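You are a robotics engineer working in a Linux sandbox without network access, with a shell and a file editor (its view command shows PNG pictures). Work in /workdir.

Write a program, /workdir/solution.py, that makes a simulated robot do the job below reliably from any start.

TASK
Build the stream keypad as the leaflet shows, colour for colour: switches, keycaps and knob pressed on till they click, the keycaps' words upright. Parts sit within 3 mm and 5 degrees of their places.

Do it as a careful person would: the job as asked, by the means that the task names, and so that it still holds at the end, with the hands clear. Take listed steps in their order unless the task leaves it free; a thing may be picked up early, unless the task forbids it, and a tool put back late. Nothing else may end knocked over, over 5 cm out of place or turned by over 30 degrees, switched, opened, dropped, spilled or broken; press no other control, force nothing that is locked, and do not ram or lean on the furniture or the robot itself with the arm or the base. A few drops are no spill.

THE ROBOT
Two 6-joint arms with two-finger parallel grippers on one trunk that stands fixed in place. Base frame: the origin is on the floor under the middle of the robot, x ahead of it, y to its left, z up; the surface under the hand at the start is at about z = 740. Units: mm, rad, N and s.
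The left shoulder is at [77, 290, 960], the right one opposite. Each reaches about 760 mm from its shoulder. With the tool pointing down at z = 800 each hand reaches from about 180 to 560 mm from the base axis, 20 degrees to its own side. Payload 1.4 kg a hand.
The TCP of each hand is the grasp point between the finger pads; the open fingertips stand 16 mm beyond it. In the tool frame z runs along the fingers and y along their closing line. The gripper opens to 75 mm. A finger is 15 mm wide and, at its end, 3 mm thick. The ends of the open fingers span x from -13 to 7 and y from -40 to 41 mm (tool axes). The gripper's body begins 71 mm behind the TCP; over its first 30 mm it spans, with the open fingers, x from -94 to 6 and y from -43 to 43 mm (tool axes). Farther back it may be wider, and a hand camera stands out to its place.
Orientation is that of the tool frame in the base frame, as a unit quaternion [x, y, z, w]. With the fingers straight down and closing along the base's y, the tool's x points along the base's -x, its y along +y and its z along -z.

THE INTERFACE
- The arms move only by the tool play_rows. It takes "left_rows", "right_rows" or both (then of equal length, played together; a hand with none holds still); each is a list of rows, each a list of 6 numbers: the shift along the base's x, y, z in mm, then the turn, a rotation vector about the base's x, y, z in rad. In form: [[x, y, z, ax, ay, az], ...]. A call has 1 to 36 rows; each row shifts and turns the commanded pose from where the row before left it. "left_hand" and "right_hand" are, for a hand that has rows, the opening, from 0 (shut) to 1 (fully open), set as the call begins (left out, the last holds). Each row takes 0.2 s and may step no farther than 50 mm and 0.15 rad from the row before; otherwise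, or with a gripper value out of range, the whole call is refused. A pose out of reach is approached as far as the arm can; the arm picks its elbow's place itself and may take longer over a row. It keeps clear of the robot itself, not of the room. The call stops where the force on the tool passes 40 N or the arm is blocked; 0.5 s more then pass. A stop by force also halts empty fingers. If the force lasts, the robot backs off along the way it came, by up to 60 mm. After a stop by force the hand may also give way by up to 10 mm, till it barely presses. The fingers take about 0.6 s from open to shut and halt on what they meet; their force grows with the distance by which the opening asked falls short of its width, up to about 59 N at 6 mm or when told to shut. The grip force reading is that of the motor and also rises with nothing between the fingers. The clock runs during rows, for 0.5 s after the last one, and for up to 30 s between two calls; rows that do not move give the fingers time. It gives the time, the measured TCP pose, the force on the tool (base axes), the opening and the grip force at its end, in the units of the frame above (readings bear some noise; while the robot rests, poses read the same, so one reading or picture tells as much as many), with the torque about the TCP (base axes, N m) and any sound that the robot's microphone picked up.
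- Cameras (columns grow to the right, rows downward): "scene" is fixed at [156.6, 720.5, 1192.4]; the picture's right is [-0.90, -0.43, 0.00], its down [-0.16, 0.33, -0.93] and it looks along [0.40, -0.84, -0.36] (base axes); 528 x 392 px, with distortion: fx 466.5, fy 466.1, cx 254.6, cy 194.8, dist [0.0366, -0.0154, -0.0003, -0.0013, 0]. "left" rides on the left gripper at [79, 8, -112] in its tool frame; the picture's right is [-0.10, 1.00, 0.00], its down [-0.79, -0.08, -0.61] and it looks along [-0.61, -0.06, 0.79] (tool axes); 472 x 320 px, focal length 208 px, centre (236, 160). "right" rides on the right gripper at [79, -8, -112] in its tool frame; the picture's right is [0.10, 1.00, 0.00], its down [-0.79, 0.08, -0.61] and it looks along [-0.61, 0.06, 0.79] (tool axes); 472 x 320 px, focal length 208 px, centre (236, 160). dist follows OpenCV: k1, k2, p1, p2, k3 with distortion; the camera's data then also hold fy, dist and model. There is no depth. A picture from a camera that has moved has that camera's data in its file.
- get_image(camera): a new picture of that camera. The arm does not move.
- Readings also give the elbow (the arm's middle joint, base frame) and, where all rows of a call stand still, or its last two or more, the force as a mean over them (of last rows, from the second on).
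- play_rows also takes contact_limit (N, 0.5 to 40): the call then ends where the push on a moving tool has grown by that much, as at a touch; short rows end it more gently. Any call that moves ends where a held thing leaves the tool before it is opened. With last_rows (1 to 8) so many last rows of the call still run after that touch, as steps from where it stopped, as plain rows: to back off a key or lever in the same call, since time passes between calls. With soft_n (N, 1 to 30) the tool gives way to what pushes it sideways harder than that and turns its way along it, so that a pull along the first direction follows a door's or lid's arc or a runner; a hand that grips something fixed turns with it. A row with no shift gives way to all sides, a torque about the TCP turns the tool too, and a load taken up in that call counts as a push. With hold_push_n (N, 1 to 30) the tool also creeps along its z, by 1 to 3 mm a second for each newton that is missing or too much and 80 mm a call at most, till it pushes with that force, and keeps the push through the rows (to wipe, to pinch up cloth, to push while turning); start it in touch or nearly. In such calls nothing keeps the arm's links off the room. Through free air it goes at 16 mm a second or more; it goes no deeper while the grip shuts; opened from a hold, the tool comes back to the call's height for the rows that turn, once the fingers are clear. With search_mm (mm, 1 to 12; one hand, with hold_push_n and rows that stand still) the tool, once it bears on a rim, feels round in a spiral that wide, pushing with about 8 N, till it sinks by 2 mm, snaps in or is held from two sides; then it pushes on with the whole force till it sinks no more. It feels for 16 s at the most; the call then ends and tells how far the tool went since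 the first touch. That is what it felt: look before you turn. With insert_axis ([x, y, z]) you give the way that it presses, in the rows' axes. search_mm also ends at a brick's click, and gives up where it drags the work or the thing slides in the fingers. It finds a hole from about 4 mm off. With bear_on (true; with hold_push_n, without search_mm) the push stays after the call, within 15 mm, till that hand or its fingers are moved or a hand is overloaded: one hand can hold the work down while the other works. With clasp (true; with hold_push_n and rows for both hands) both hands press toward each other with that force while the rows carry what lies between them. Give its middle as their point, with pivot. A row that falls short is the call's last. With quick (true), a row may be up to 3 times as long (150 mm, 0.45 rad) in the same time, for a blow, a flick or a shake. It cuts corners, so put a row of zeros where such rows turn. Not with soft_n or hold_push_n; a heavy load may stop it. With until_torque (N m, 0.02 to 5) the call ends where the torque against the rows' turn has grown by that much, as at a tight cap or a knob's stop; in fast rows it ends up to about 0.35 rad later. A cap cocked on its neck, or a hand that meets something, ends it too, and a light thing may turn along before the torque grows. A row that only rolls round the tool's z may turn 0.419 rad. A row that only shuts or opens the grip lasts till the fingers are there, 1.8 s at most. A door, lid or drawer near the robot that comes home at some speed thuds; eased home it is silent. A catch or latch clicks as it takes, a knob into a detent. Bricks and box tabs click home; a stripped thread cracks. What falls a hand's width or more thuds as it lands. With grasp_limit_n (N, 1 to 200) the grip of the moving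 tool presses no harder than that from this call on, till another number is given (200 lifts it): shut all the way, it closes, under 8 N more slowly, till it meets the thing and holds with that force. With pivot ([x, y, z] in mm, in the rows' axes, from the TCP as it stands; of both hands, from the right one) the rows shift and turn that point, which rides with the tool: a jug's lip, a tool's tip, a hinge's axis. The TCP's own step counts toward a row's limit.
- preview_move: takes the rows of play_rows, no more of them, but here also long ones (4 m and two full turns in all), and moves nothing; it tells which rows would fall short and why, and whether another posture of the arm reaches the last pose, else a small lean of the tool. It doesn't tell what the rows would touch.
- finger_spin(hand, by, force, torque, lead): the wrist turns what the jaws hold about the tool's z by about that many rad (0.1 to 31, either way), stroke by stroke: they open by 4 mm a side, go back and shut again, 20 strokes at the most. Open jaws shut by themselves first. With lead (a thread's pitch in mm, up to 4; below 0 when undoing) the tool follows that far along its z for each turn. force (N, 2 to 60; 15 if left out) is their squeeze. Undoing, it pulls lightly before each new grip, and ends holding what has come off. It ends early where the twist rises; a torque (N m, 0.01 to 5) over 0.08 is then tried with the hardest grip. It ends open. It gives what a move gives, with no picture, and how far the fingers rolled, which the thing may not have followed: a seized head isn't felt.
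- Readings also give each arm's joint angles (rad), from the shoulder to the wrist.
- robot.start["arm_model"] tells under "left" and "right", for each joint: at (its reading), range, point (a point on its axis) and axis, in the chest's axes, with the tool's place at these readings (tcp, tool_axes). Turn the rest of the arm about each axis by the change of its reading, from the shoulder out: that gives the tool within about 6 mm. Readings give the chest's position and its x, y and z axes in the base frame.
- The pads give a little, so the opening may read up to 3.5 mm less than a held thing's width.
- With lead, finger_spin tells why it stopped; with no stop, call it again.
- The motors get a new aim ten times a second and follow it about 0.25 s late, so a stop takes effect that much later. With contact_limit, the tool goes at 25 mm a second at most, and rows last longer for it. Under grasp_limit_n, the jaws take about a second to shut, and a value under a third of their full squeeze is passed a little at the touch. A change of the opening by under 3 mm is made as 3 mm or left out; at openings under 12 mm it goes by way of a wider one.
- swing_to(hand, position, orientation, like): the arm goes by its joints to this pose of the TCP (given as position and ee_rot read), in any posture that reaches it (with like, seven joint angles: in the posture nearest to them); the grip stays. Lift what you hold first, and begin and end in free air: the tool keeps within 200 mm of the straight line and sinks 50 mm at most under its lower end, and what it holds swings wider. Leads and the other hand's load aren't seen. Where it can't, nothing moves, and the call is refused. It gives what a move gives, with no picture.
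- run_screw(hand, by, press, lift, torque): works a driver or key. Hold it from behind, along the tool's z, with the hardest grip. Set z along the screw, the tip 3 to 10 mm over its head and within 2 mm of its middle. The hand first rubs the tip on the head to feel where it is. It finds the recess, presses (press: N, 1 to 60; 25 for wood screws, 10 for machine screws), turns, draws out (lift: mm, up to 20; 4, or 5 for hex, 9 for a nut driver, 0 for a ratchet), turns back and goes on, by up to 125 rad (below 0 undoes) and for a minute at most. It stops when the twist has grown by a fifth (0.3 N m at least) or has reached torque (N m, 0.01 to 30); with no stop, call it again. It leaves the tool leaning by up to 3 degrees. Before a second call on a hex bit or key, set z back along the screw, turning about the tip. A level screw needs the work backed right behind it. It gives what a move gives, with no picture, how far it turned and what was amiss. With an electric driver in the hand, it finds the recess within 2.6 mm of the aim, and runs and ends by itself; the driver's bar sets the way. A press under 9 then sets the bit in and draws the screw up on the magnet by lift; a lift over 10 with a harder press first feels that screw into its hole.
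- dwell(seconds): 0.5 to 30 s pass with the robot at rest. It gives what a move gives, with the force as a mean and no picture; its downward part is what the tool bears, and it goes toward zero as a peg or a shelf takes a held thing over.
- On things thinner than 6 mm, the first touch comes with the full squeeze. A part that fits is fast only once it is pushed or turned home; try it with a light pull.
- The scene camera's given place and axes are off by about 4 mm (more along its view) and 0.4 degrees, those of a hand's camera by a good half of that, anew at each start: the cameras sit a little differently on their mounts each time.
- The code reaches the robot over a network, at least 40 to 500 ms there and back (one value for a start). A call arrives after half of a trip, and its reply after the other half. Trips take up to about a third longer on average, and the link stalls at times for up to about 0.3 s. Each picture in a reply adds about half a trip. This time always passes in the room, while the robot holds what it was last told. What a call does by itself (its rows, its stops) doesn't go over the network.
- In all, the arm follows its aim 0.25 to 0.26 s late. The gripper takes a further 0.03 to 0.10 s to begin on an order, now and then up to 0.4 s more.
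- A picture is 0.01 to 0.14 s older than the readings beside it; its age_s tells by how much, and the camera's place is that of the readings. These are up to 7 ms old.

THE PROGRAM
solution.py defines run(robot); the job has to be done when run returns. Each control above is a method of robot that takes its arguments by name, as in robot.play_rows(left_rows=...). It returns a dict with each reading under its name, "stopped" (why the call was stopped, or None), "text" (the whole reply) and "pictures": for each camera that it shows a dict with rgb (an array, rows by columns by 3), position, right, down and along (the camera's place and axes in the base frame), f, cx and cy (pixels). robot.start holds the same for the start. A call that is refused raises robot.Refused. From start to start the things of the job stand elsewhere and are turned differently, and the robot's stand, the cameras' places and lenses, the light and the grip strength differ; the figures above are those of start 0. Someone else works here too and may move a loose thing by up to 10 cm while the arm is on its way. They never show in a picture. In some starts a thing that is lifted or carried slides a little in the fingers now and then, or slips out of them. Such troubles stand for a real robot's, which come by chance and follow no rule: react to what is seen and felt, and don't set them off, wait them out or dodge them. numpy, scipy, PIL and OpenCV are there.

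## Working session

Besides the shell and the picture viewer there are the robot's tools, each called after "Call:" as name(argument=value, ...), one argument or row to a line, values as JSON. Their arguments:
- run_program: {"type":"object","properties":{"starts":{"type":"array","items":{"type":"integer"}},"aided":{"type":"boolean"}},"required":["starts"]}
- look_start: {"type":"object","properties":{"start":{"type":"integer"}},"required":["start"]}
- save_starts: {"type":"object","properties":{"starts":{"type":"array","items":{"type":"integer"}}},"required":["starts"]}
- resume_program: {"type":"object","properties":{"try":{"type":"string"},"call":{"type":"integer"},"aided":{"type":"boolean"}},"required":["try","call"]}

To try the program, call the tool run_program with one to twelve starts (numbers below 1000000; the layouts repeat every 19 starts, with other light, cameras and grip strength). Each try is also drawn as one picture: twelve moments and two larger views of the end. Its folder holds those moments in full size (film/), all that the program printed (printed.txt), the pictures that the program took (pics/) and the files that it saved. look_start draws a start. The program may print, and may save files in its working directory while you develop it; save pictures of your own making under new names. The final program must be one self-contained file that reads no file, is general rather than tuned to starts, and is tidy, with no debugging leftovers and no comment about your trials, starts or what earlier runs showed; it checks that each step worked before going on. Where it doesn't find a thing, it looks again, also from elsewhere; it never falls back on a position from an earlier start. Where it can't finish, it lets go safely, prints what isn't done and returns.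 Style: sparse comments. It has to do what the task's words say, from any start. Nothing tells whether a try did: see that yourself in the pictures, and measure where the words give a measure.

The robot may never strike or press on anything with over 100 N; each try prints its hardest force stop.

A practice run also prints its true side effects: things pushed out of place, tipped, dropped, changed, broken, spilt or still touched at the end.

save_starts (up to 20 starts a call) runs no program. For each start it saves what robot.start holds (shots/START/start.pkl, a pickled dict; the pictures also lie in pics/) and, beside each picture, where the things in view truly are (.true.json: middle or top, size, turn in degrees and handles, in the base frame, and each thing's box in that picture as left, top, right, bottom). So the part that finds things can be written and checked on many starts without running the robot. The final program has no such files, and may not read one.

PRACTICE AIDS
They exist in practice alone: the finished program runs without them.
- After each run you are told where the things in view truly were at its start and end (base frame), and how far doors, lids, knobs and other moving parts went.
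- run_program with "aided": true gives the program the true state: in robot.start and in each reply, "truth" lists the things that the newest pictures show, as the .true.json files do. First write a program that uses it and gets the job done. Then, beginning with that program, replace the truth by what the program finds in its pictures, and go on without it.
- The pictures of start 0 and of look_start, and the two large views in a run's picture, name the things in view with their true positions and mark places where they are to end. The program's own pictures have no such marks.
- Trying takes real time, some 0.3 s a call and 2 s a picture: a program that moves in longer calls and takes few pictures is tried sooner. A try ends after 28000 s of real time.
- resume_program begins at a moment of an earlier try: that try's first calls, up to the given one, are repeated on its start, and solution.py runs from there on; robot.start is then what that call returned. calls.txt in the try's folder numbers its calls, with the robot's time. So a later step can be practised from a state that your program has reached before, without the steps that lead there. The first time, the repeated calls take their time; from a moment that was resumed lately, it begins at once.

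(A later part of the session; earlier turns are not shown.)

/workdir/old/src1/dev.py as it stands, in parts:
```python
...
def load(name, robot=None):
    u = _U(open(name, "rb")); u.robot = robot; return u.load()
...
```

Call:
run_program(
  starts=[4,12],
  aided=true,
)

```text
start 4: the program ran to its end; ended at 1575 s after 887 calls; force stops 0; side effects: none; picture: runs/039_start4/film.png
truly, at the start (base frame, mm): keypad case middle [527.0, 30.0, 766.0], turned -90.0 degrees; switch plate middle [617.0, 30.0, 759.0], turned -90.0 degrees; keypad switch middle [439.0, -204.0, 757.0], turned -138.0 degrees; stream keycap middle [267.0, 13.0, 745.0], turned -77.0 degrees; keypad switch middle [349.0, 193.0, 748.0], turned 176.0 degrees; stream keycap middle [367.0, -178.0, 754.0], turned -142.0 degrees; keypad switch middle [292.0, 58.0, 748.0], turned 21.0 degrees; stream keycap middle [383.0, 257.0, 754.0], turned 34.0 degrees; keypad switch middle [271.0, -122.0, 748.0], turned -12.0 degrees; stream keycap middle [377.0, -222.0, 754.0], turned -45.0 degrees; keypad switch middle [484.0, 234.0, 757.0], turned -130.0 degrees; stream keycap middle [306.0, 131.0, 745.0], turned 69.0 degrees; keypad switch middle [309.0, -56.0, 748.0], turned -164.0 degrees; stream keycap middle [262.0, 151.0, 745.0], turned 0.0 degrees; volume knob middle [482.0, -189.0, 757.0], turned -52.0 degrees; keypad work board middle [522.0, 30.0, 748.0], turned -90.0 degrees
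truly, at the end (base frame, mm): keypad case middle [429.0, -5.0, 766.0], turned -90.0 degrees; switch plate middle [429.0, 11.0, 771.0], turned -90.0 degrees; stream keycap middle [429.0, 71.0, 787.0], turned -90.0 degrees; stream keycap middle [429.0, 48.0, 787.0], turned -91.0 degrees; keypad switch middle [429.0, 24.0, 777.0], turned 90.0 degrees; stream keycap middle [429.0, 24.0, 787.0], turned -89.0 degrees; keypad switch middle [429.0, 0.0, 779.0], turned 90.0 degrees; stream keycap middle [429.0, 0.0, 788.0], turned -89.0 degrees; keypad switch middle [429.0, -24.0, 777.0], turned -90.0 degrees; stream keycap middle [429.0, -24.0, 787.0], turned -90.0 degrees; keypad switch middle [429.0, -48.0, 777.0], turned 90.0 degrees; stream keycap middle [429.0, -48.0, 787.0], turned -90.0 degrees; volume knob middle [429.0, -93.0, 780.0], turned -16.0 degrees; keypad work board middle [522.0, 30.0, 748.0], turned -90.0 degrees; teal t-shirt middle [552.0, 470.0, 751.0], its own corners (two of the hem, then the upper outer ends) [[395.0, 424.0, 749.0], [395.0, 516.0, 750.0], [497.0, 570.0, 750.0], [497.0, 369.0, 750.0]], the middle of its top edge [369.0, 470.0, 742.0], 28% lying open; keypad leaflet middle [808.0, 10.0, 873.0], turned -92.0 degrees
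Trying again: the fingers did not get round the green switch
Trying again: the fingers did not get round the green switch
Trying again: the fingers did not get round the green switch
Trying again: the fingers did not get round the green switch
Trying again: the fingers did not get round the green switch
Trying again: the fingers did not get round the green switch
Trying again: the fingers did not get round the green switch
Trying again: the fingers did not get round the green switch
Trying again: the fingers did not get round the green switch
Trying again: the fingers did not get round the green switch
Trying again: the fingers did not get round the green switch

start 12: the program ran to its end; ended at 196 s after 105 calls; force stops 0; side effects: none; picture: runs/039_start12/film.png
truly, at the start (base frame, mm): keypad case middle [627.0, 30.0, 766.0], turned -90.0 degrees; switch plate middle [717.0, 30.0, 759.0], turned -90.0 degrees; keypad switch middle [556.0, -171.0, 757.0], turned -177.0 degrees; stream keycap middle [342.0, 111.0, 745.0], turned -135.0 degrees; keypad switch middle [485.0, 225.0, 757.0], turned -136.0 degrees; stream keycap middle [449.0, -84.0, 745.0], turned -130.0 degrees; keypad switch middle [544.0, 227.0, 757.0], turned -66.0 degrees; stream keycap middle [478.0, 264.0, 754.0], turned -134.0 degrees; keypad switch middle [618.0, -227.0, 757.0], turned 83.0 degrees; stream keycap middle [448.0, -192.0, 745.0], turned -98.0 degrees; keypad switch middle [402.0, 88.0, 748.0], turned 83.0 degrees; stream keycap middle [393.0, 184.0, 745.0], turned 131.0 degrees; keypad switch middle [450.0, 136.0, 748.0], turned 135.0 degrees; stream keycap middle [372.0, 25.0, 745.0], turned 68.0 degrees; volume knob middle [541.0, -221.0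, 757.0], turned -58.0 degrees; keypad work board middle [622.0, 30.0, 748.0], turned -90.0 degrees
truly, at the end (base frame, mm): keypad case middle [628.0, 29.0, 766.0], turned -90.0 degrees; switch plate middle [718.0, 30.0, 759.0], turned -90.0 degrees; keypad switch middle [557.0, -171.0, 757.0], turned -177.0 degrees; stream keycap middle [342.0, 111.0, 745.0], turned -135.0 degrees; keypad switch middle [486.0, 225.0, 757.0], turned -136.0 degrees; stream keycap middle [449.0, -84.0, 745.0], turned -130.0 degrees; keypad switch middle [545.0, 227.0, 757.0], turned -66.0 degrees; stream keycap middle [479.0, 264.0, 754.0], turned -134.0 degrees; keypad switch middle [619.0, -227.0, 757.0], turned 83.0 degrees; stream keycap middle [448.0, -192.0, 745.0], turned -98.0 degrees; keypad switch middle [402.0, 88.0, 748.0], turned 83.0 degrees; stream keycap middle [393.0, 184.0, 745.0], turned 131.0 degrees; keypad switch middle [450.0, 136.0, 748.0], turned 135.0 degrees; stream keycap middle [372.0, 25.0, 745.0], turned 68.0 degrees; volume knob middle [542.0, -221.0, 757.0], turned -58.0 degrees; keypad work board middle [623.0, 30.0, 748.0], turned -90.0 degrees
Trying again: the left arm does not get to [640. 102. 822.]
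Trying again: a hand missed its post on the case
Trying again: a hand missed its post on the case
Trying again: no arm reaches the plate
Trying again: no arm reaches the plate
```

```bash
cd /workdir; for d in $(ls -d runs/* | tail -2); do echo $d; wc -l $d/out.txt; head -60 $d/out.txt | cut -c1-220; done
```

```text
runs/039_start12
80 runs/039_start12/out.txt
23 case goal [525.  -17.2  -1.6] from [638.    5.   -1.6] []
23 post grip left cost 0.6 [640.2 101.5 786.4] lean 33
23 post grip right cost 0.3 [629.3 -84.1 788.1] lean 33
28 TROUBLE the left arm does not get to [640. 102. 822.] ['    arm.go(p, R, path + [end], opening=opening)', '    raise Trouble("the %s arm does not get to %s" % (self.name, np.round(p)))']
30 case goal [525.  -17.2  -1.6] from [638.    5.   -1.6] []
30 post grip left cost 0.6 [640.2 101.5 786.4] lean 33
30 post grip right cost 0.3 [629.3 -84.1 788.1] lean 33
36   hover 18 [-2.2  0.7 -4.5] [ 1.5 -1.   0.1]
38   hover 12 [-3.6  1.5  0.3] [ 2.9 -1.1  5.6]
40   hover 12 [0.6 0.2 1.6] [ 0.7 -0.7  4.3]
42   hover 12 [ 0.7 -1.4  2.4] [-1.9  0.6  1. ]
44   hover 12 [-1.9  0.7  0.6] [ 5.3 -1.7  6.9]
46 post 0.0 [ 6.6  4.  12.4] [ 3.  -0.4  8.8]
51   hover 18 [ 1.7 -4.8  1.2] [-3.   0.6  1.5]
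53   hover 12 [ 0.5 -2.5 -1.6] [0.4 0.3 1.6]
55   hover 12 [ 0.8 -0.9  1.1] [-0.6  0.2  1.1]
57   hover 12 [0.4 0.2 1.1] [-0.5  0.3  2.1]
59   hover 12 [0.1 0.2 0.6] [-1.2 -0.2  2.3]
61 post 5.5 [ 0.1  0.5 -0.3] [-5.3 -1.6  2.2]
61 TROUBLE a hand missed its post on the case ['    if step():', '    raise Trouble("a hand missed its post on the case")']
65 case goal [525.9 -18.4  -1.6] from [638.4   3.9  -1.6] []
65 post grip left cost 0.6 [640.7 100.4 786.4] lean 33
65 post grip right cost 0.3 [629.8 -85.2 788.1] lean 33
70   hover 18 [-3.  -1.1 -5.2] [ 4.2 -1.   7.3]
72   hover 12 [1.8 0.4 1.7] [ 4.1 -2.   7. ]
74   hover 12 [-1.8  1.5  1.5] [-7.4  2.1  5.8]
76   hover 12 [-0.3 -0.5  1.4] [ 2.8 -1.5  8.8]
78   hover 12 [-1.2 -0.   2. ] [-2.8  0.6  4.2]
80 post 0.0 [ 5.8  4.  13.2] [-0.3  0.1  9.9]
86   hover 18 [-1.7 -0.9  0.8] [-0.1  1.1  1.5]
88   hover 12 [-0.8 -0.6  1.2] [0.1 0.4 2.5]
90   hover 12 [-1.2 -1.1 -1.9] [-1.   0.9  0.9]
92   hover 12 [-0.   0.5  1.5] [-1.1  0.7  1.9]
94   hover 12 [-0.3 -1.  -0.4] [-0.3  1.1  1.5]
96 post 5.5 [ 0.1  0.6 -0.2] [-5.6 -1.9  3. ]
96 TROUBLE a hand missed its post on the case ['    if step():', '    raise Trouble("a hand missed its post on the case")']
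100 CKPT near 100 cpu 9
100 plate grip left cost inf True lean 26
100 TROUBLE no arm reaches the plate ['    arm, hold, opening, middle, axes = self.plan.plate_grip(placed(UP * bench.plate_low, b["plate"]), frame(b["plate"])[0])', '    raise Trouble("no arm reaches the plate")']
104 plate grip left cost inf True lean 26
104 TROUBLE no arm reaches the plate ['    arm, hold, opening, middle, axes = self.plan.plate_grip(placed(UP * bench.plate_low, b["plate"]), frame(b["plate"])[0])', '    raise Trouble("no arm reaches the plate")']
105 Traceback (most recent call last):
  File "solution.py", line 1165, in persist
    if step():
       ~~~~^^
  File "solution.py", line 1266, in seat_plate
    arm, hold, opening, middle, axes = self.plan.plate_grip(placed(UP * bench.plate_low, b["plate"]), frame(b["plate"])[0])
                                       ~~~~~~~~~~~~~~~~~~~~^^^^^^^^^^^^^^^^^^^^^^^^^^^^^^^^^^^^^^^^^^^^^^^^^^^^^^^^^^^^^^^^
  File "solution.py", line 1080, in plate_grip
    raise Trouble("no arm reaches the plate")
<run_path>.Trouble: no arm reaches the plate

During handling of the above exception, another exception occurred:

Traceback (most recent call last):
  File "solution.py", line 1528, in run
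    main(SPY)
    ~~~~^^^^^
  File "solution.py", line 1534, in main
    Job(robot).build()
runs/039_start4
541 runs/039_start4/out.txt
22 case goal [418.  -12.   -1.6] from [529.7  26.1  -1.6] []
22 post grip left cost 0.3 [531.2 121.6 786.5] lean 15
22 post grip right cost -0.0 [528.4 -61.8 788.2] lean 15
27   hover 18 [-0.5  1.  -1. ] [-0.3 -0.3  1.3]
29   hover 12 [-0.3  0.8 -0.8] [ 0.6 -0.5  1.8]
31 post 4.5 [-0.6  1.  -1.3] [-2.3  0.5  3.1]
35   hover 18 [-0.2 -2.5 -3.5] [-0.1  0.7  1.3]
37   hover 12 [ 0.4 -0.4  1. ] [0.2 0.3 1.6]
39   hover 12 [-0.3  0.3 -1. ] [1.1 0.5 1.2]
41   hover 12 [ 0.6  0.1 -0.1] [-0.2  0.1  1.8]
43 post 5.2 [-0.8  0.1 -0.6] [-3.2 -1.4  3.7]
44 dragged [-100.2  -33.3    2.1] [(4.5, array([ 5.3, -1.3, -2.3]), array([10. ,  2.6,  0.8])), (5.2, array([ 5. ,  3.2, -3.3]), array([10.6,  4.8,  1.4]))]
51 after drag {'board': (272, 266), 'case': (229, 201), 'plate': (32, 32)} [430.2  -9.2  -1.6] [523.9  24.4  -1.6] [([429.0, -5.0, 766.0], -90.0, 0)] [([522.0, 30.0, 748.0], -90.0, 0)]
54 after drag {'board': (294, 293), 'case': (220, 179), 'plate': (60, 60)} [430.4  -9.1  -1.6] [524.1  24.7  -1.6] [([429.0, -5.0, 766.0], -90.0, 0)] [([522.0, 30.0, 748.0], -90.0, 0)]
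54 CKPT near 54 cpu 7
54 plate grip left cost 0.8 True lean 38
62   hover 12 [ 1.   1.4 -0. ] [-2.4  0.5  1.5]
64   hover 9 [ 3.  -0.7  2.9] [-1.  -0.5  2.6]
66   hover 9 [ 0.6 -0.5  1.6] [0.2 0.4 2.6]
68   hover 9 [-0.6 -0.1 -2.4] [ 1.1 -1.2  1.7]
70   hover 9 [0.7 0.  1.5] [0.5 0.3 1.3]
73 plate gripped 8.8 [-0.4 -0.  -1. ] [-2.9  0.6  3.2] [([617.0, 30.0, 759.0], -90.0, 0)]
77   held plate [ 4.3  0.1 15. ] 0.99 on case [-3.1 -0.2 29.4] [ 0.1  1.  -0.7] [([428.0, 14.0, 801.0], -90.0, 1)]
79   held plate [ 4.3  0.  15.1] 0.99 on case [-1.8  0.5 15.9] [-0.2  0.2 -0.1] [([429.0, 13.0, 788.0], -89.0, 1)]
79   hover 16 [ 0.6  1.7 -0.1] [-0.4 -1.  -0.3]
81   held plate [ 4.3  0.  15.1] 0.99 on case [-2.6 -0.3 11.8] [0.6 0.5 0.2] [([428.0, 14.0, 784.0], -89.0, 1)]
81   hover 12 [-0.4  2.5 -0.2] [-0.5 -0.4  1.3]
83   held plate [ 4.3  0.  15.1] 0.93 on case [ 0.7 -0.3 10.6] [0.1 0.2 0. ] [([428.0, 11.0, 782.0], -89.0, 1)]
83   hover 11 [-0.3 -0.8 -0.4] [-0.7 -0.7 -0.2]
85   held plate [ 4.3 -0.  15. ] 1.00 on case [0.1 1.  1.5] [-1.7  0.2 -0. ] [([429.0, 11.0, 773.0], -90.0, 1)]
87   held plate [ 4.4 -0.1 15. ] 1.00 on case [0.2 1.1 1.5] [-1.7  0.2  0.1] [([429.0, 11.0, 773.0], -90.0, 1)]
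87 force [-2.1  0.3  6.6]
91 seated {'board': (296, 287), 'case': (209, 163)} [([429.0, 11.0, 771.0], -90.0, 0)] [([429.0, -5.0, 766.0], -90.0, 0)]
91 CKPT plate 91 cpu 8
97 plan red switch cost 0.4 left direct opening 25.3 hold [ 8.2 -0.  20.4] tool z [ 0.4 -0.5 -0.8] yaw -50
100   track [-0.3  1.2  0.1] -0.1 cost 547 {'board': (144, 129), 'case': (9, 0)}
102   track [-1.6  0.3 -0.1] 2.0 cost 614 {'board': (143, 95), 'case': (12, 0)}
102   hover 24 [ 3.4  1.  -0.3] [-1.  -1.5  1.1]
104   track [0.9 0.2 0. ] -0.8 cost 649 {'board': (145, 124), 'case': (14, 0)}
104   hover 18 [ 0.7 -0.5  1.3] [-0.4 -0.3  2.2]
106   track [ 0.2 -0.1  0.1] -0.8 cost 515 {'board': (142, 122), 'case': (14, 0)}
106   hover 18 [-1.3  1.3 -2.4] [-1.7  0.2  2. ]
108   track [-0.3  0.5  0.1] 2.2 cost 580 {'board': (144, 131), 'case': (14, 0)}
108   hover 18 [ 0.5 -0.2  0.1] [0.7 0.4 1.7]
109   at part [-0.2 -0.5  0.1] [-0.6 -0.2  2.1]
110   gripped 14.2 [-0.8 -0.1  1.7]
111   track [-0.4  0.4  0. ] -0.1 cost 142 {'board': (141, 106), 'case': (16, 0)}
111   hold [ 8.2 -0.1 19.7] planned [ 8.2 -0.  20.4] turn [ 0.2 -0.3 -0.1] {'board': (141, 106), 'case': (16, 0)}
116   hover 12 [ 1.8 -0.4  1.8] [-0.4  0.   1.9]
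118   hover 6 [ 0.6 -0.1  1.2] [-0.8 -0.3  2. ]
120   hover 6 [ 0.1 -0.2  1.3] [ 0.  -0.3  1.6]
122   hover 6 [ 0.5  0.3 -0.4] [-1.2 -0.5  2.2]
123   landed [-0.5 -1.2  4.5] [-2.7 -0.2  5.3]
125   touch [0. 0.] [-0.4 -2.6  0.6] [-1.  -0.6  8.5] 14.2 {'board': (319, 224), 'case': (175, 150)} TRUE du 0 dv -1 h 0 yaw -1 tilt 0
126   press 6 [ 0.2 -2.9  1. ] [ 0.3 -0.4  8.7] 14.2 
127   press 13 [-1.  -4.  -0.6] [ 0.1 -0.6 14.3] 14.2 
128   press 20 [-3.8 -7.6 -3.6] [ 0.8  0.2 18.3] 14.2 
129 STOP left stopped in row 4 (left hand): the arm was blocked (hand on something outside); the commanded pose is now the measured one [-1.5 -0.5  5.1]
129   press 27 [-0.6 -2.2  0.8] [-1.5 -0.5  5.1] 14.2 
130 STOP left stopped in row 8 (left hand): the arm was blocked (hand on something outside); the commanded pose is now the measured one [-1.4  0.4  6.1]
```

```bash
cd /workdir && grep -E "plan|touch|press|MOUNTED|NO CLICK|STOP|put|at part|gripped" runs/039_start4/out.txt | sed -E "s/\{'board[^}]*\}//; s/stopped in row [0-9]+ \((left|right) hand\): the arm was//; s/; the commanded pose is now the measured one//; s/opening.*tool z//" | cut -c1-130 | sed -n 8,175p
```

```text
127   press 13 [-1.  -4.  -0.6] [ 0.1 -0.6 14.3] 14.2 
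128   press 20 [-3.8 -7.6 -3.6] [ 0.8  0.2 18.3] 14.2 
129 STOP left  blocked (hand on something outside) [-1.5 -0.5  5.1]
129   press 27 [-0.6 -2.2  0.8] [-1.5 -0.5  5.1] 14.2 
130 STOP left  blocked (hand on something outside) [-1.4  0.4  6.1]
130   press 34 [-0.5 -2.8  0.4] [-1.4  0.4  6.1] 14.2 pop
134 NO CLICK red switch popsnap TRUE du 2 dv 0 h 0 yaw 0 tilt 0
140 plan yellow switch cost 0.3 left direct  [ 0.3 -0.  -1. ] yaw -5
148   at part [ 0.9 -0.4  0.2] [ 0.2 -1.3  1.8]
149   gripped 13.2 [-0.7 -0.5  3.2]
150   hold [ 2.8  0.2 22.4] planned [ 2.  -0.  22.9] turn [ 0.1 -0.3  0.3] 
162   touch [-0.2 -1.3] [ 1.2 -1.3  5.2] [-1.   0.  11.4] 13.2  TRUE du 2 dv 0 h 5 yaw -89 tilt 7
167   touch [-0.5 -1.2] [-2.7 -3.1  5.2] [-1.3  0.2 11. ] 13.2  TRUE du -2 dv -2 h 5 yaw -89 tilt 7
172   touch [-0.5 -1.2] [-0.7 -1.8  0.8] [-2.6  1.1  8.6] 13.2  TRUE du 0 dv -1 h 0 yaw -89 tilt 7
173   press 6 [-0.4 -2.   1.1] [-1.4  1.5  8.8] 13.2 
174   press 13 [-1.  -2.2 -0.1] [-2.3  1.9 15.6] 13.2 
175   press 20 [-1.4 -3.2 -1. ] [-1.4  1.2 22.8] 13.2 
176   press 27 [-4.  -6.8 -7.3] [-0.3  0.4 28.1] 13.2 
177 STOP left  blocked [-0.9  0.7  5. ]
177   press 34 [-0.5 -1.4  1.4] [-0.9  0.7  5. ] 13.2 
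181 NO CLICK yellow switch  TRUE du 0 dv 0 h 1 yaw -89 tilt 0
185 plan blue switch cost 0.1 left direct  [ 0.1 -0.3 -1. ] yaw -70
194   at part [ 0.7 -1.   0. ] [ 0.1 -0.4  2.2]
195   gripped 14.2 [-1.3  0.1  3.1]
196   hold [ 3.8  0.1 21.1] planned [ 3.9  0.  22.3] turn [ 0.1 -0.1 -0. ] 
210   touch [-0.3 -1.5] [-2.  -2.2  5. ] [-1.2  0.2 10.3] 14.0  TRUE du -2 dv -1 h 5 yaw -180 tilt 0
215   touch [-0.2 -1.2] [-0.6 -1.1  1.3] [-1.   0.1  8.6] 14.0  TRUE du 0 dv 0 h 1 yaw -180 tilt 0
216   press 6 [ 0.2 -1.3  1.5] [ 0.9 -0.3  8.8] 14.0 
217   press 13 [-0.6 -1.8  0.2] [-0.3  0.6 16.3] 14.0 
218   press 20 [-1.3 -2.8 -1.7] [-1.5  1.4 22.6] 14.0 snap
222 MOUNTED blue switch snap TRUE du 0 dv 0 h 0 yaw -180 tilt 0
226 plan green switch cost 0.2 left direct  [-0.1 -0.3 -1. ] yaw -103
239   at part [-1.9  2.4 -3.3] [-0.7 -0.1  0.5]
246 plan green switch cost 0.2 left direct  [-0.1 -0.3 -1. ] yaw -103
259   at part [-2.6  1.9 -3.3] [-0.5  0.9  1.2]
266 plan green switch cost 0.2 left direct  [-0.1 -0.3 -1. ] yaw -103
279   at part [-0.8  4.  -4.6] [-1.1  0.7  1.6]
286 plan green switch cost 0.2 left direct  [-0.1 -0.3 -1. ] yaw -103
299   at part [-1.6  2.4 -3.7] [0.4 0.4 1.4]
306 plan green switch cost 0.2 left direct  [-0.1 -0.3 -1. ] yaw -103
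319   at part [-1.6  4.8 -5.3] [-1.8  0.8  2.4]
326 plan green switch cost 0.2 left direct  [-0.1 -0.3 -1. ] yaw -103
339   at part [-1.5  2.3 -3.7] [-0.8 -0.4  1.1]
346 plan green switch cost 0.2 left direct  [-0.1 -0.3 -1. ] yaw -103
359   at part [-1.4  2.5 -2.9] [-0.5  0.7  0.9]
366 plan green switch cost 0.2 left direct  [-0.1 -0.3 -1. ] yaw -103
379   at part [-1.3  3.7 -4.4] [-0.9  0.3  1.5]
386 plan green switch cost 0.2 left direct  [-0.1 -0.3 -1. ] yaw -103
399   at part [-0.7  2.4 -2.6] [-1.1 -0.4  1.2]
406 plan green switch cost 0.2 left direct  [-0.1 -0.3 -1. ] yaw -103
419   at part [-0.7  3.4 -3.8] [-1.5  0.2  2.3]
426 plan green switch cost 0.2 left direct  [-0.1 -0.3 -1. ] yaw -103
439   at part [ 0.4  2.6 -3.5] [-0.3  0.4  2.1]
446 plan green switch cost 0.2 left direct  [-0.1 -0.3 -1. ] yaw -103
459   at part [-0.3  2.8 -2. ] [0.4 0.4 0.5]
460   gripped 14.5 [-0.3 -0.2  3.3]
461   hold [-0.9 -0.2 20.2] planned [ 3.9  0.  22.3] turn [ 0.2 -0.5 -0.1] 
472   touch [-0.4 -1.4] [-0.3 -1.   2.2] [-1.4  0.5  8.1] 14.5  TRUE du -0 dv -1 h 2 yaw -180 tilt 1
473   press 6 [ 0.1 -1.2  1.9] [-3.6  3.3  7.9] 14.5 
474   press 13 [-0.4 -1.8  0.7] [-2.6  3.1 15.3] 14.5 
475   press 20 [-0.8 -2.6 -0.5] [ 0.2  0.5 22.8] 14.5 
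476   press 27 [-3.7 -6.1 -7.2] [-1.3  2.2 27.9] 14.5 
477 STOP left  blocked (hand on something outside) [-0.1 -0.1  6.1]
477   press 34 [-0.3 -0.9  1.9] [-0.1 -0.1  6.1] 14.5 
481 NO CLICK green switch  TRUE du 0 dv 0 h 1 yaw -180 tilt 0
486 plan purple switch cost 0.3 left direct  [ 0.2 -0.2 -1. ] yaw -41
499   at part [ 0.1  0.7 -0.6] [-0.1 -0.6  2.3]
500   gripped 13.2 [ 0.1 -0.3  2.9]
501   hold [ 3.8  0.1 22.2] planned [ 3.9  0.  22.3] turn [-0.2 -0.1 -0.1] 
512   touch [-0.4 -1.3] [-0.2 -1.9  2.1] [-1.2  0.   8.9] 13.0  TRUE du 0 dv -0 h 1 yaw 0 tilt 0
513   press 6 [ 0.4 -1.7  3.1] [ 3.5 -3.1  5.8] 13.0 
514   press 13 [-0.3 -2.4  1.6] [ 1.6 -1.  11.6] 13.0 
515   press 20 [-1.1 -3.1  0.6] [-1.   1.3 15.5] 13.0 
516   press 27 [-2.3 -4.9 -2.4] [ 0.4 -1.1 22.7] 13.2 snap
520 MOUNTED purple switch snap TRUE du 0 dv -0 h 0 yaw 0 tilt 0
524 plan orange switch cost 0.1 right direct  [-0.1  0.3 -1. ] yaw -255
534   at part [0.9 0.8 0.3] [0.7 1.3 1.6]
535   gripped 13.2 [-0.6 -0.3  3.4]
536   hold [ 3.4 -0.2 22.3] planned [ 3.9  0.  22.3] turn [ 0.2 -0.1  0.2] 
546   touch [0. 0.] [ 0.4 -1.4  1.6] [-2.1 -0.7  7.6] 13.2  TRUE du 0 dv -0 h 1 yaw -179 tilt 0
547   press 6 [-0.6 -1.5  2.7] [3.  2.  5.2] 13.2 
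548   press 13 [-0.7 -2.4  1.4] [1.9 1.  9.5] 13.2 
549   press 20 [-0.8 -3.5 -0. ] [ 0.8  0.6 15.7] 13.2 
550   press 27 [ 0.5 -5.9 -2.4] [ 0.3  0.3 22. ] 13.2 snap
554 MOUNTED orange switch snap TRUE du 0 dv -0 h 0 yaw -180 tilt 0
558 plan white keycap cost 0.3 left direct  [ 0.  0. -1.] yaw 12
570   at part [ 0.7 -0.1 -0.6] [-0.7 -0.6  1.2]
571   gripped 16.8 [-0.3 -0.4  3.1]
572   hold [-1.5 -0.3 16.7] planned [ 0.   0.  17.3] turn [ 0.1 -0.2  0.2] 
584   touch [0. 0.] [-1.3 -2.5 15.3] [-2.1  0.7  9. ] 16.8  TRUE du -2 dv -6 h 16 yaw 0 tilt 1
589   touch [0. 0.] [ 0.3  2.9 11.8] [-1.7  0.4  7.4] 16.8  TRUE du 0 dv -1 h 13 yaw 0 tilt 1
590   press 6 [ 0.9  2.5 11.9] [-4.3  2.1  6.9] 16.8 
591   press 13 [0.1 3.  9.7] [-2.6  1.9 13.5] 16.8 snap
595 MOUNTED white keycap snap TRUE du 0 dv 0 h 12 yaw 0 tilt 0
603 plan green keycap cost 0.8 left direct  [ 0.3 -0.3 -0.9] yaw -53
610   at part [-0.2  1.  -1.2] [-0.3  0.4  1.5]
611   gripped 17.0 [-0.3 -0.5  3. ]
612   hold [-2.3  0.  19.5] planned [ 0.6  0.  20.1] turn [ 0.3 -0.2 -0.1] 
624   touch [0.2 1.4] [-0.5  1.7 13.9] [-1.5 -0.   8.6] 17.0  TRUE du 0 dv 0 h 14 yaw -1 tilt 1
625   press 6 [-0.1  1.6 13.7] [-2.6  1.7  9.8] 17.0 
626   press 13 [-1.3  0.2 10.4] [-2.1  1.3 16.5] 17.0 snap, snap
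630 MOUNTED green keycap snap, snap TRUE du 0 dv 0 h 12 yaw -1 tilt 0
635 plan orange keycap cost 3.7 left via rest  [ 0.4  0.2 -0.9] yaw 33
644   at part [ 1.8  0.3 -0.6] [-0.4 -0.7  1.2]
645   gripped 16.8 [-0.3 -0.7  2.8]
646   hold [ 7.8 -0.2 17. ] planned [ 7.8  0.  16.7] turn [-0.2  0.   0.2] 
647 put [440.3 220.1 767.8] tool z [-0.1 -0.4 -0.9] part z [-0.  0.  1.]
652   put at [-0.8  1.  -1.7] [-0.3  0.1  2.5]
660 plan orange keycap cost 0.0 left direct  [ 0.3 -0.1 -1. ] yaw -12
669   at part [ 0.3  0.2 -0.3] [ 0.9 -0.8  0.9]
670   gripped 16.5 [-0.8 -0.4  2.5]
671   hold [ 3.2  0.1 18. ] planned [ 2.7  0.  18.4] turn [-0.  -0.1 -0.2] 
683   touch [-0.   1.5] [-0.4 -0.1 13.8] [-0.8 -0.1  8.7] 16.5  TRUE du -0 dv 0 h 13 yaw 0 tilt 1
684   press 6 [-0.1 -0.2 14.6] [ 2.9 -1.5  5.7] 16.5 
685   press 13 [-0.6 -1.  12.5] [ 2.6 -1.6 12.1] 16.5 snap
689 MOUNTED orange keycap snap TRUE du 0 dv 0 h 12 yaw 1 tilt 0
694 plan red keycap cost 5.6 right direct  [ 0.4  0.4 -0.8] yaw 44
704   at part [0.2 0.3 0.1] [-0.8  0.9  2.8]
705   gripped 15.0 [-0.3  0.7  3.4]
706   hold [11.1 -0.1 18. ] planned [ 9.9 -0.  18.4] turn [0.1 0.3 0.1] 
720   touch [0. 0.] [-0.  -0.4 14.9] [-1.8 -0.1  9. ] 15.0  TRUE du -0 dv 1 h 14 yaw 2 tilt 0
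725   touch [0.  1.2] [-0.1 -0.3 14.8] [-1.6  0.2 11. ] 15.0  TRUE du -0 dv 1 h 14 yaw 2 tilt 0
730   touch [0.  1.8] [-0.1 -0.2 14.9] [-1.6  0.2 10. ] 15.0  TRUE du -0 dv 1 h 14 yaw 2 tilt 1
735   touch [0. 2.] [-1.6  5.9 18.3] [-0.2  0.1 10.4] 14.8  TRUE du -2 dv 7 h 17 yaw 1 tilt 2
740   touch [0. 2.] [ 0.1  0.2 15. ] [-1.6 -0.1  9. ] 14.8  TRUE du -0 dv 1 h 14 yaw 1 tilt 3
745   touch [0.  2.2] [ 1.1  1.5 16.3] [-2.1 -0.9 10.2] 14.8  TRUE du 0 dv 3 h 15 yaw 1 tilt 4
750   touch [ 0.  -2.5] [-0.  -1.  13.4] [-0.4  0.5  9.4] 14.8  TRUE du -0 dv 0 h 12 yaw 1 tilt 4
751   press 6 [-1.  -1.9 13.6] [-2.8 -3.   7.7] 14.8 
752   press 13 [-0.2 -3.7 11.5] [-1.4 -1.6 14.1] 14.8 snap
756 MOUNTED red keycap snap TRUE du 0 dv 0 h 13 yaw 0 tilt 0
760 plan blue keycap cost 3.7 right via rest  [ 0.1  0.1 -1. ] yaw 68
771   at part [-0.   0.1  0.8] [-0.6 -1.2  1.5]
772   gripped 16.8 [0.3 1.2 3.6]
773   hold [ 0.3  0.3 18.1] planned [ 1.3  0.  18.1] turn [ 0.1 -0.  -0.3] 
774 put [ 418.9 -177.7  767. ] tool z [ 0.  -0.1 -1. ] part z [0. 0. 1.]
779   put at [-0.4  0.6 -0.9] [-0.3  0.8  1.4]
786 plan blue keycap cost 0.0 right direct  [ 0.3  0.1 -1. ] yaw 19
793   at part [0.7 0.1 0.9] [-0.6  0.3  2.3]
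794   gripped 16.2 [-0.1  0.7  2.4]
795   hold [ 3.8  0.2 19.1] planned [ 2.7 -0.  18.4] turn [-0.1  0.  -0.1] 
805   touch [-0.  -0.5] [-0.1  0.1 13.5] [0.1 1.  9.5] 16.2  TRUE du 0 dv 1 h 13 yaw 0 tilt 0
806   press 6 [-1.1 -0.8 13.6] [-0.9 -0.5 10.6] 16.2 
807   press 13 [-1.  -1.6 12.1] [-0.6 -0.9 16.3] 16.2 
808   press 20 [-0.6 -2.7  9.9] [-1.1 -0.4 22.8] 16.2 snap
812 MOUNTED blue keycap snap TRUE du 0 dv -0 h 12 yaw 0 tilt 0
816 plan yellow keycap cost 0.1 right direct  [ 0.   0.3 -1. ] yaw 89
830   at part [-0.3  1.3  0.5] [-0.4 -0.7  2.3]
831   gripped 16.8 [0.2 0.7 4.2]
832   hold [ 1.9 -0.4 18.5] planned [ 2.7 -0.  18.4] turn [ 0.1 -0.1  0.5] 
842   touch [-0.1 -0.3] [ 0.4 -0.5 15.3] [-0.3  0.7  9.7] 16.8  TRUE du 0 dv -3 h 17 yaw 1 tilt 0
847   touch [-0.2  0.8] [ 0.6  2.3 12. ] [-0.5  0.1  7. ] 16.8  TRUE du 2 dv -0 h 13 yaw 1 tilt 1
848   press 6 [-0.8  1.3 11.9] [-2.8 -2.7  6.4] 16.8 
849   press 13 [-0.9  0.2 10.8] [-1.9 -2.1 13.2] 16.8 
850   press 20 [-1.  -0.2  8.8] [-0.4 -0.4 20.7] 16.8 snap
854 MOUNTED yellow keycap snap TRUE du 0 dv -0 h 12 yaw 0 tilt 0
859 plan teal knob cost 0.0 right direct  [ 0.4  0.1 -0.9] yaw 14
868   at part [ 0.3 -0.3 -0.1] [-0.3 -0.6  2.2]
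869   gripped 21.2 [0.3 0.7 4.4]
870   hold [ 6.1 -0.  20.8] planned [ 5.4  0.  21. ] turn [-0. -0.  0.] 
880   touch [0. 0.] [-1.2  0.4  3. ] [0.7 1.4 2.6] 21.2  TRUE du 1 dv -0 h 3 yaw 74 tilt 0
881   press 6 [-2.3 -0.2  2.5] [-0.3 -0.4  7.9] 21.2 
882   press 13 [-2.  -1.2  1.1] [-1.2 -0.8 15. ] 21.2 
883   press 20 [-1.3 -4.7 -2.1] [-0.7 -0.7 22.5] 21.2 snap
887 MOUNTED teal knob snap TRUE du 0 dv -0 h 2 yaw 74 tilt 0
```

View /workdir/runs/039_start4/film.png

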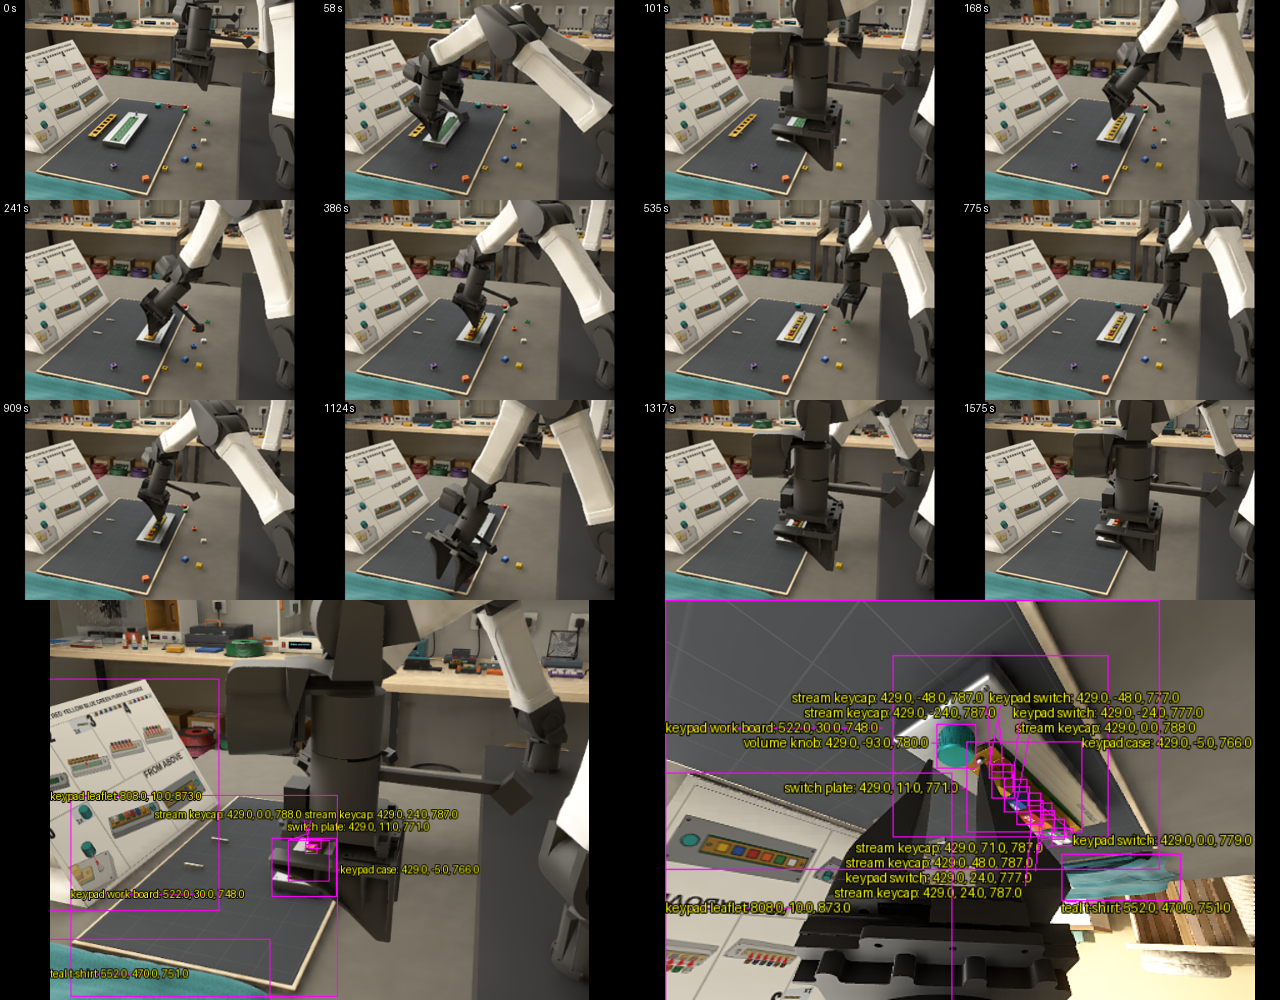

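```bash
cd /workdir && cat > lg.py <<'E'
import pickle,sys,glob,numpy as np
np.set_printoptions(precision=1,suppress=True,linewidth=200)
L=pickle.load(open(glob.glob(f'runs/{sys.argv[1]}*/log.pkl')[0],'rb'))['log']
n0=int(open(glob.glob(f'runs/{sys.argv[1]}*/out.txt')[0]).read().split('RESUME ')[1].split()[0]) if 'RESUME ' in open(glob.glob(f'runs/{sys.argv[1]}*/out.txt')[0]).read() else 0
a,b=int(sys.argv[2]),int(sys.argv[3])
for i,(n,kw,r) in enumerate(L,n0+1):
    if not a<=i<=b: continue
    if n=='get_image': print(i,'img',r.get('heard','')); continue
    for h in ('left','right'):
        if h+'_rows' in kw or kw.get('hand')==h:
            rows=np.array(kw.get(h+'_rows',np.zeros((1,6))))
            print(i,h[0],len(rows),rows.sum(0)*[1,1,1,57,57,57],{k:round(v,2) for k,v in kw.items() if 'rows' not in k} or '','->',r[h+'_position'],'F',r[h+'_force'],'w',r[h+'_gripper_width'],'q',r[h+'_joint angles'],r['stopped'] or '',r.get('heard',''))
E
python3 lg.py 039_start4 125 134 | cut -c1-250; grep -E "^(22[6-9]|23[0-9]) " runs/039_start4/out.txt | cut -c1-150;  python3 lg.py 039_start4 233 239; python3 lg.py 039_start12 24 46; ls runs/039_start12/pics | grep png | tr '\n' ' '
```

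```text
125 img 
126 l 6 [-2.1 -5.   5.3 -0.4 -1.4  0.6]  -> [418.4, 74.5, 783.4] F [0.5, -0.6, 7.1] w 14.2 q [0.651, 0.534, 0.0, 2.082, -0.03, 1.936, 0.541]  
127 l 6 [-29.9  17.5 -22.5   3.4   6.8  -0.6]  -> [417.2, 75.4, 781.7] F [0.4, 0.5, 14.1] w 14.2 q [0.653, 0.536, 0.0, 2.089, -0.035, 1.937, 0.539]  
128 l 6 [-30.8  18.  -17.8   3.2   6.7  -0.3]  -> [413.8, 78.1, 778.8] F [1.0, -0.1, 19.0] w 14.2 q [0.653, 0.536, 0.0, 2.098, -0.031, 1.939, 0.539]  
129 l 4 [-29.7  16.9 -13.    2.9   6.4  -0.2]  -> [418.9, 75.1, 783.1] F [-1.5, -0.5, 5.1] w 14.2 q [0.651, 0.534, 0.0, 2.091, -0.044, 1.941, 0.543] stopped in row 4 (left hand): the arm was blocked (hand on something outside); the commanded pose is 
130 l 8 [-152.1   87.7  -85.5   16.6   33.1   -1.4]  -> [418.4, 75.0, 782.7] F [-1.4, 0.4, 6.1] w 14.2 q [0.653, 0.534, 0.0, 2.091, -0.044, 1.941, 0.541] stopped in row 8 (left hand): the arm was blocked (hand on something outside); the commanded pos
131 l 6 [-8.9  3.5 -8.3  0.8  1.8  0.3]  -> [419.0, 74.5, 783.6] F [-0.3, 1.4, 3.1] w 14.2 q [0.654, 0.532, 0.0, 2.091, -0.045, 1.946, 0.541]  
132 l 4 [0. 0. 0. 0. 0. 0.] {'left_hand': 0.26} -> [419.0, 75.5, 783.6] F [-1.5, 1.6, 7.0] w 19.2 q [0.654, 0.534, 0.0, 2.091, -0.042, 1.951, 0.543]  snap
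133 l 8 [15.  -0.8 45.6 -0.7 -3.1  0.6]  -> [410.6, 84.2, 797.4] F [0.3, -0.1, -1.6] w 19.2 q [0.649, 0.478, 0.0, 2.086, 0.061, 1.948, 0.539]  
134 img 
226 plan green switch cost 0.2 left direct opening 25.3 hold [ 3.9  0.  22.3] tool z [-0.1 -0.3 -1. ] yaw -103
228   track [-0.5  0.7  0.1] 0.8 cost 162 {'board': (51, 39), 'case': (9, 5)}
230   track [ 0.4 -0.  -0. ] -1.1 cost 147 {'board': (44, 36), 'case': (8, 5)}
230   hover 24 [-2.4 -1.1  0.1] [-0.2 -0.2  1. ]
232   track [0.6 0.4 0.1] 0.6 cost 144 {'board': (41, 38), 'case': (6, 4)}
232   hover 18 [-1.5 -0.7 -0.1] [-0.8 -0.5  1.7]
234   track [-0.1  0.3  0. ] -0.1 cost 157 {'board': (41, 38), 'case': (6, 4)}
234   hover 18 [-0.7  1.9 -2.7] [-0.2 -0.4  1.6]
236   track [0.4 0.1 0. ] -0.1 cost 140 {'board': (41, 38), 'case': (7, 4)}
236   hover 18 [-1.4  2.4 -2.3] [-0.2 -0.1  1.9]
238   track [ 0.3 -0.   0.1] -0.0 cost 121 {'board': (39, 37), 'case': (5, 4)}
238   hover 18 [-2.2  3.5 -4.9] [-0.6  0.3  1.7]
239   at part [-1.9  2.4 -3.3] [-0.7 -0.1  0.5]
239 TROUBLE the fingers did not get round the green switch ['    arm, direct = self.take(part, True)', '    raise Trouble("the fingers did not get rou
233 l 11 [-0.4  3.  -1.6  0.5  0.6  0.7]  -> [270.6, -109.9, 780.9] F [-0.2, -0.4, 1.6] w 25.5 q [1.068, 0.853, 0.0, 1.401, 0.688, 1.333, -0.668]  
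234 img 
235 l 11 [-0.8  0.9 -0.3  0.1  0.2 -0. ]  -> [270.2, -109.2, 781.5] F [-0.2, -0.1, 1.9] w 25.5 q [1.068, 0.846, 0.0, 1.412, 0.681, 1.332, -0.663]  
236 img 
237 l 11 [ 0.   1.  -1.7  0.2  0.1 -0.2]  -> [269.4, -108.2, 779.3] F [-0.6, 0.3, 1.7] w 25.5 q [1.068, 0.857, 0.0, 1.403, 0.691, 1.332, -0.668]  
238 img 
239 l 11 [  0.6  -0.1 -17.3  -0.1  -0.1   0. ]  -> [270.0, -108.9, 762.2] F [-0.7, -0.1, 0.5] w 25.5 q [1.068, 0.888, 0.0, 1.421, 0.639, 1.33, -0.67]  
24 r 11 [  31.1 -245.5   66.3    0.3   -6.7   -7.4]  -> [268.5, -375.3, 943.5] F [1.4, -0.6, -0.7] w 74.9 q [-0.284, -0.052, 0.0, 2.018, 1.145, 1.567, -0.323]  
25 l 17 [ 386.1 -265.3 -141.8   -6.2  -29.6  -16.1] {'left_hand': 0.32} -> [639.1, 119.3, 805.5] F [-6.7, 2.2, 0.2] w 24.2 q [0.297, 1.232, 0.0, 0.63, 0.74, 1.557, 0.028]  
26 l 3 [ 4.5 12.5 11.   1.1 -0.4 -0.1] {'left_hand': 0.32} -> [648.9, 127.0, 823.7] F [-7.9, 2.4, 0.4] w 24.2 q [0.281, 1.232, 0.0, 0.571, 0.768, 1.557, 0.016]  
27 l 3 [ -3.2 -11.6 -10.6  -0.5   0.1   0.5] {'left_hand': 0.32} -> [644.0, 122.1, 808.5] F [2.4, -0.1, 1.0] w 24.2 q [0.291, 1.255, 0.0, 0.579, 0.761, 1.56, 0.028]  
28 l 3 [ 8.9 -3.4 44.2 -1.1 -4.  -1.7] {'left_hand': 0.32} -> [649.2, 120.8, 829.8] F [3.7, -0.8, -0.8] w 24.2 q [0.29, 1.21, 0.0, 0.597, 0.749, 1.557, 0.017]  
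29 l 4 [0. 0. 0. 0. 0. 0.] {'left_hand': 0.4} -> [649.2, 120.7, 830.0] F [2.0, -0.5, -2.3] w 30.4 q [0.291, 1.21, 0.0, 0.599, 0.747, 1.557, 0.017]  
30 l 8 [-5.5 12.3 -2.7  0.9  3.5  1.9]  -> [648.4, 124.7, 852.7] F [-6.0, 1.7, 0.0] w 30.4 q [0.284, 1.236, 0.0, 0.452, 0.878, 1.557, 0.017]  
31 l 6 [ -4.   -8.4 -39.6   0.3   0.6  -0.1] {'left_hand': 0.32} -> [643.8, 121.7, 797.5] F [8.0, -2.6, 0.5] w 24.2 q [0.291, 1.293, 0.0, 0.543, 0.773, 1.559, 0.031]  
32 l 3 [ 7.5 -1.  43.5 -0.7 -3.9 -1.6] {'left_hand': 0.32} -> [646.8, 121.7, 829.7] F [1.3, 0.6, -2.2] w 24.2 q [0.291, 1.21, 0.0, 0.593, 0.763, 1.559, 0.014]  
33 l 3 [ -3.7  -0.5 -37.4  -0.5   3.    1.3] {'left_hand': 0.32} -> [646.2, 121.1, 821.0] F [-5.7, 3.3, 0.2] w 24.2 q [0.291, 1.225, 0.0, 0.597, 0.75, 1.557, 0.026]  
34 img 
35 l 11 [ -4.2   9.2 -25.8   1.    1.2  -0.6]  -> [643.9, 123.2, 796.2] F [1.5, -1.0, 0.1] w 24.2 q [0.288, 1.248, 0.0, 0.644, 0.7, 1.557, 0.019]  
36 img 
37 l 13 [ 1.4 -0.2 -3.1 -0.1 -0.3  0.1]  -> [642.8, 124.0, 795.0] F [2.9, -1.1, 5.6] w 24.4 q [0.286, 1.244, 0.0, 0.651, 0.7, 1.548, 0.021]  
38 img 
39 l 13 [ 2.3 -0.8 -0.1  0.1 -0.6  0. ]  -> [646.8, 123.1, 795.7] F [0.7, -0.7, 4.3] w 24.2 q [0.288, 1.244, 0.0, 0.654, 0.677, 1.56, 0.017]  
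40 img 
41 l 13 [-0.4 -0.1 -1.2 -0.2  0.2  0.1]  -> [647.3, 121.6, 795.9] F [-1.9, 0.6, 1.0] w 24.2 q [0.29, 1.237, 0.0, 0.67, 0.66, 1.56, 0.023]  
42 img 
43 l 11 [-0.5  0.9 -1.7  0.1  0.3 -0.1]  -> [644.9, 123.9, 794.8] F [5.3, -1.7, 6.9] w 24.4 q [0.286, 1.26, 0.0, 0.621, 0.71, 1.55, 0.019]  
44 img 
45 l 11 [  0.8  -0.1 -12.1   0.1  -0.6   0.1]  -> [650.2, 121.8, 794.7] F [2.5, -1.6, 9.3] w 24.2 q [0.288, 1.246, 0.0, 0.66, 0.653, 1.559, 0.023]  
46 l 4 [0. 0. 0. 0. 0. 0.] {'left_hand': 0.0} -> [653.2, 127.5, 794.5] F [3.3, -0.4, 8.6] w 0.0 q [0.281, 1.243, 0.0, 0.674, 0.637, 1.564, 0.016]  
000_left.png 000_right.png 000_scene.png 005_left.png 007_left.png 009_left.png 012_left.png 015_left.png 019_right.png 021_right.png 023_right.png 026_right.png 029_right.png 044_left.png 046_left.png 049_left.png 051_left.png 054_left.png 056_left.png 063_right.png 065_right.png 068_right.png 070_right.png 073_right.png 075_right.png 087_left.png 089_left.png 092_left.png 094_left.png 096_left.png 099_left.png 106_right.png 108_right.png 111_right.png 113_right.png 115_right.png 118_right.png 
```

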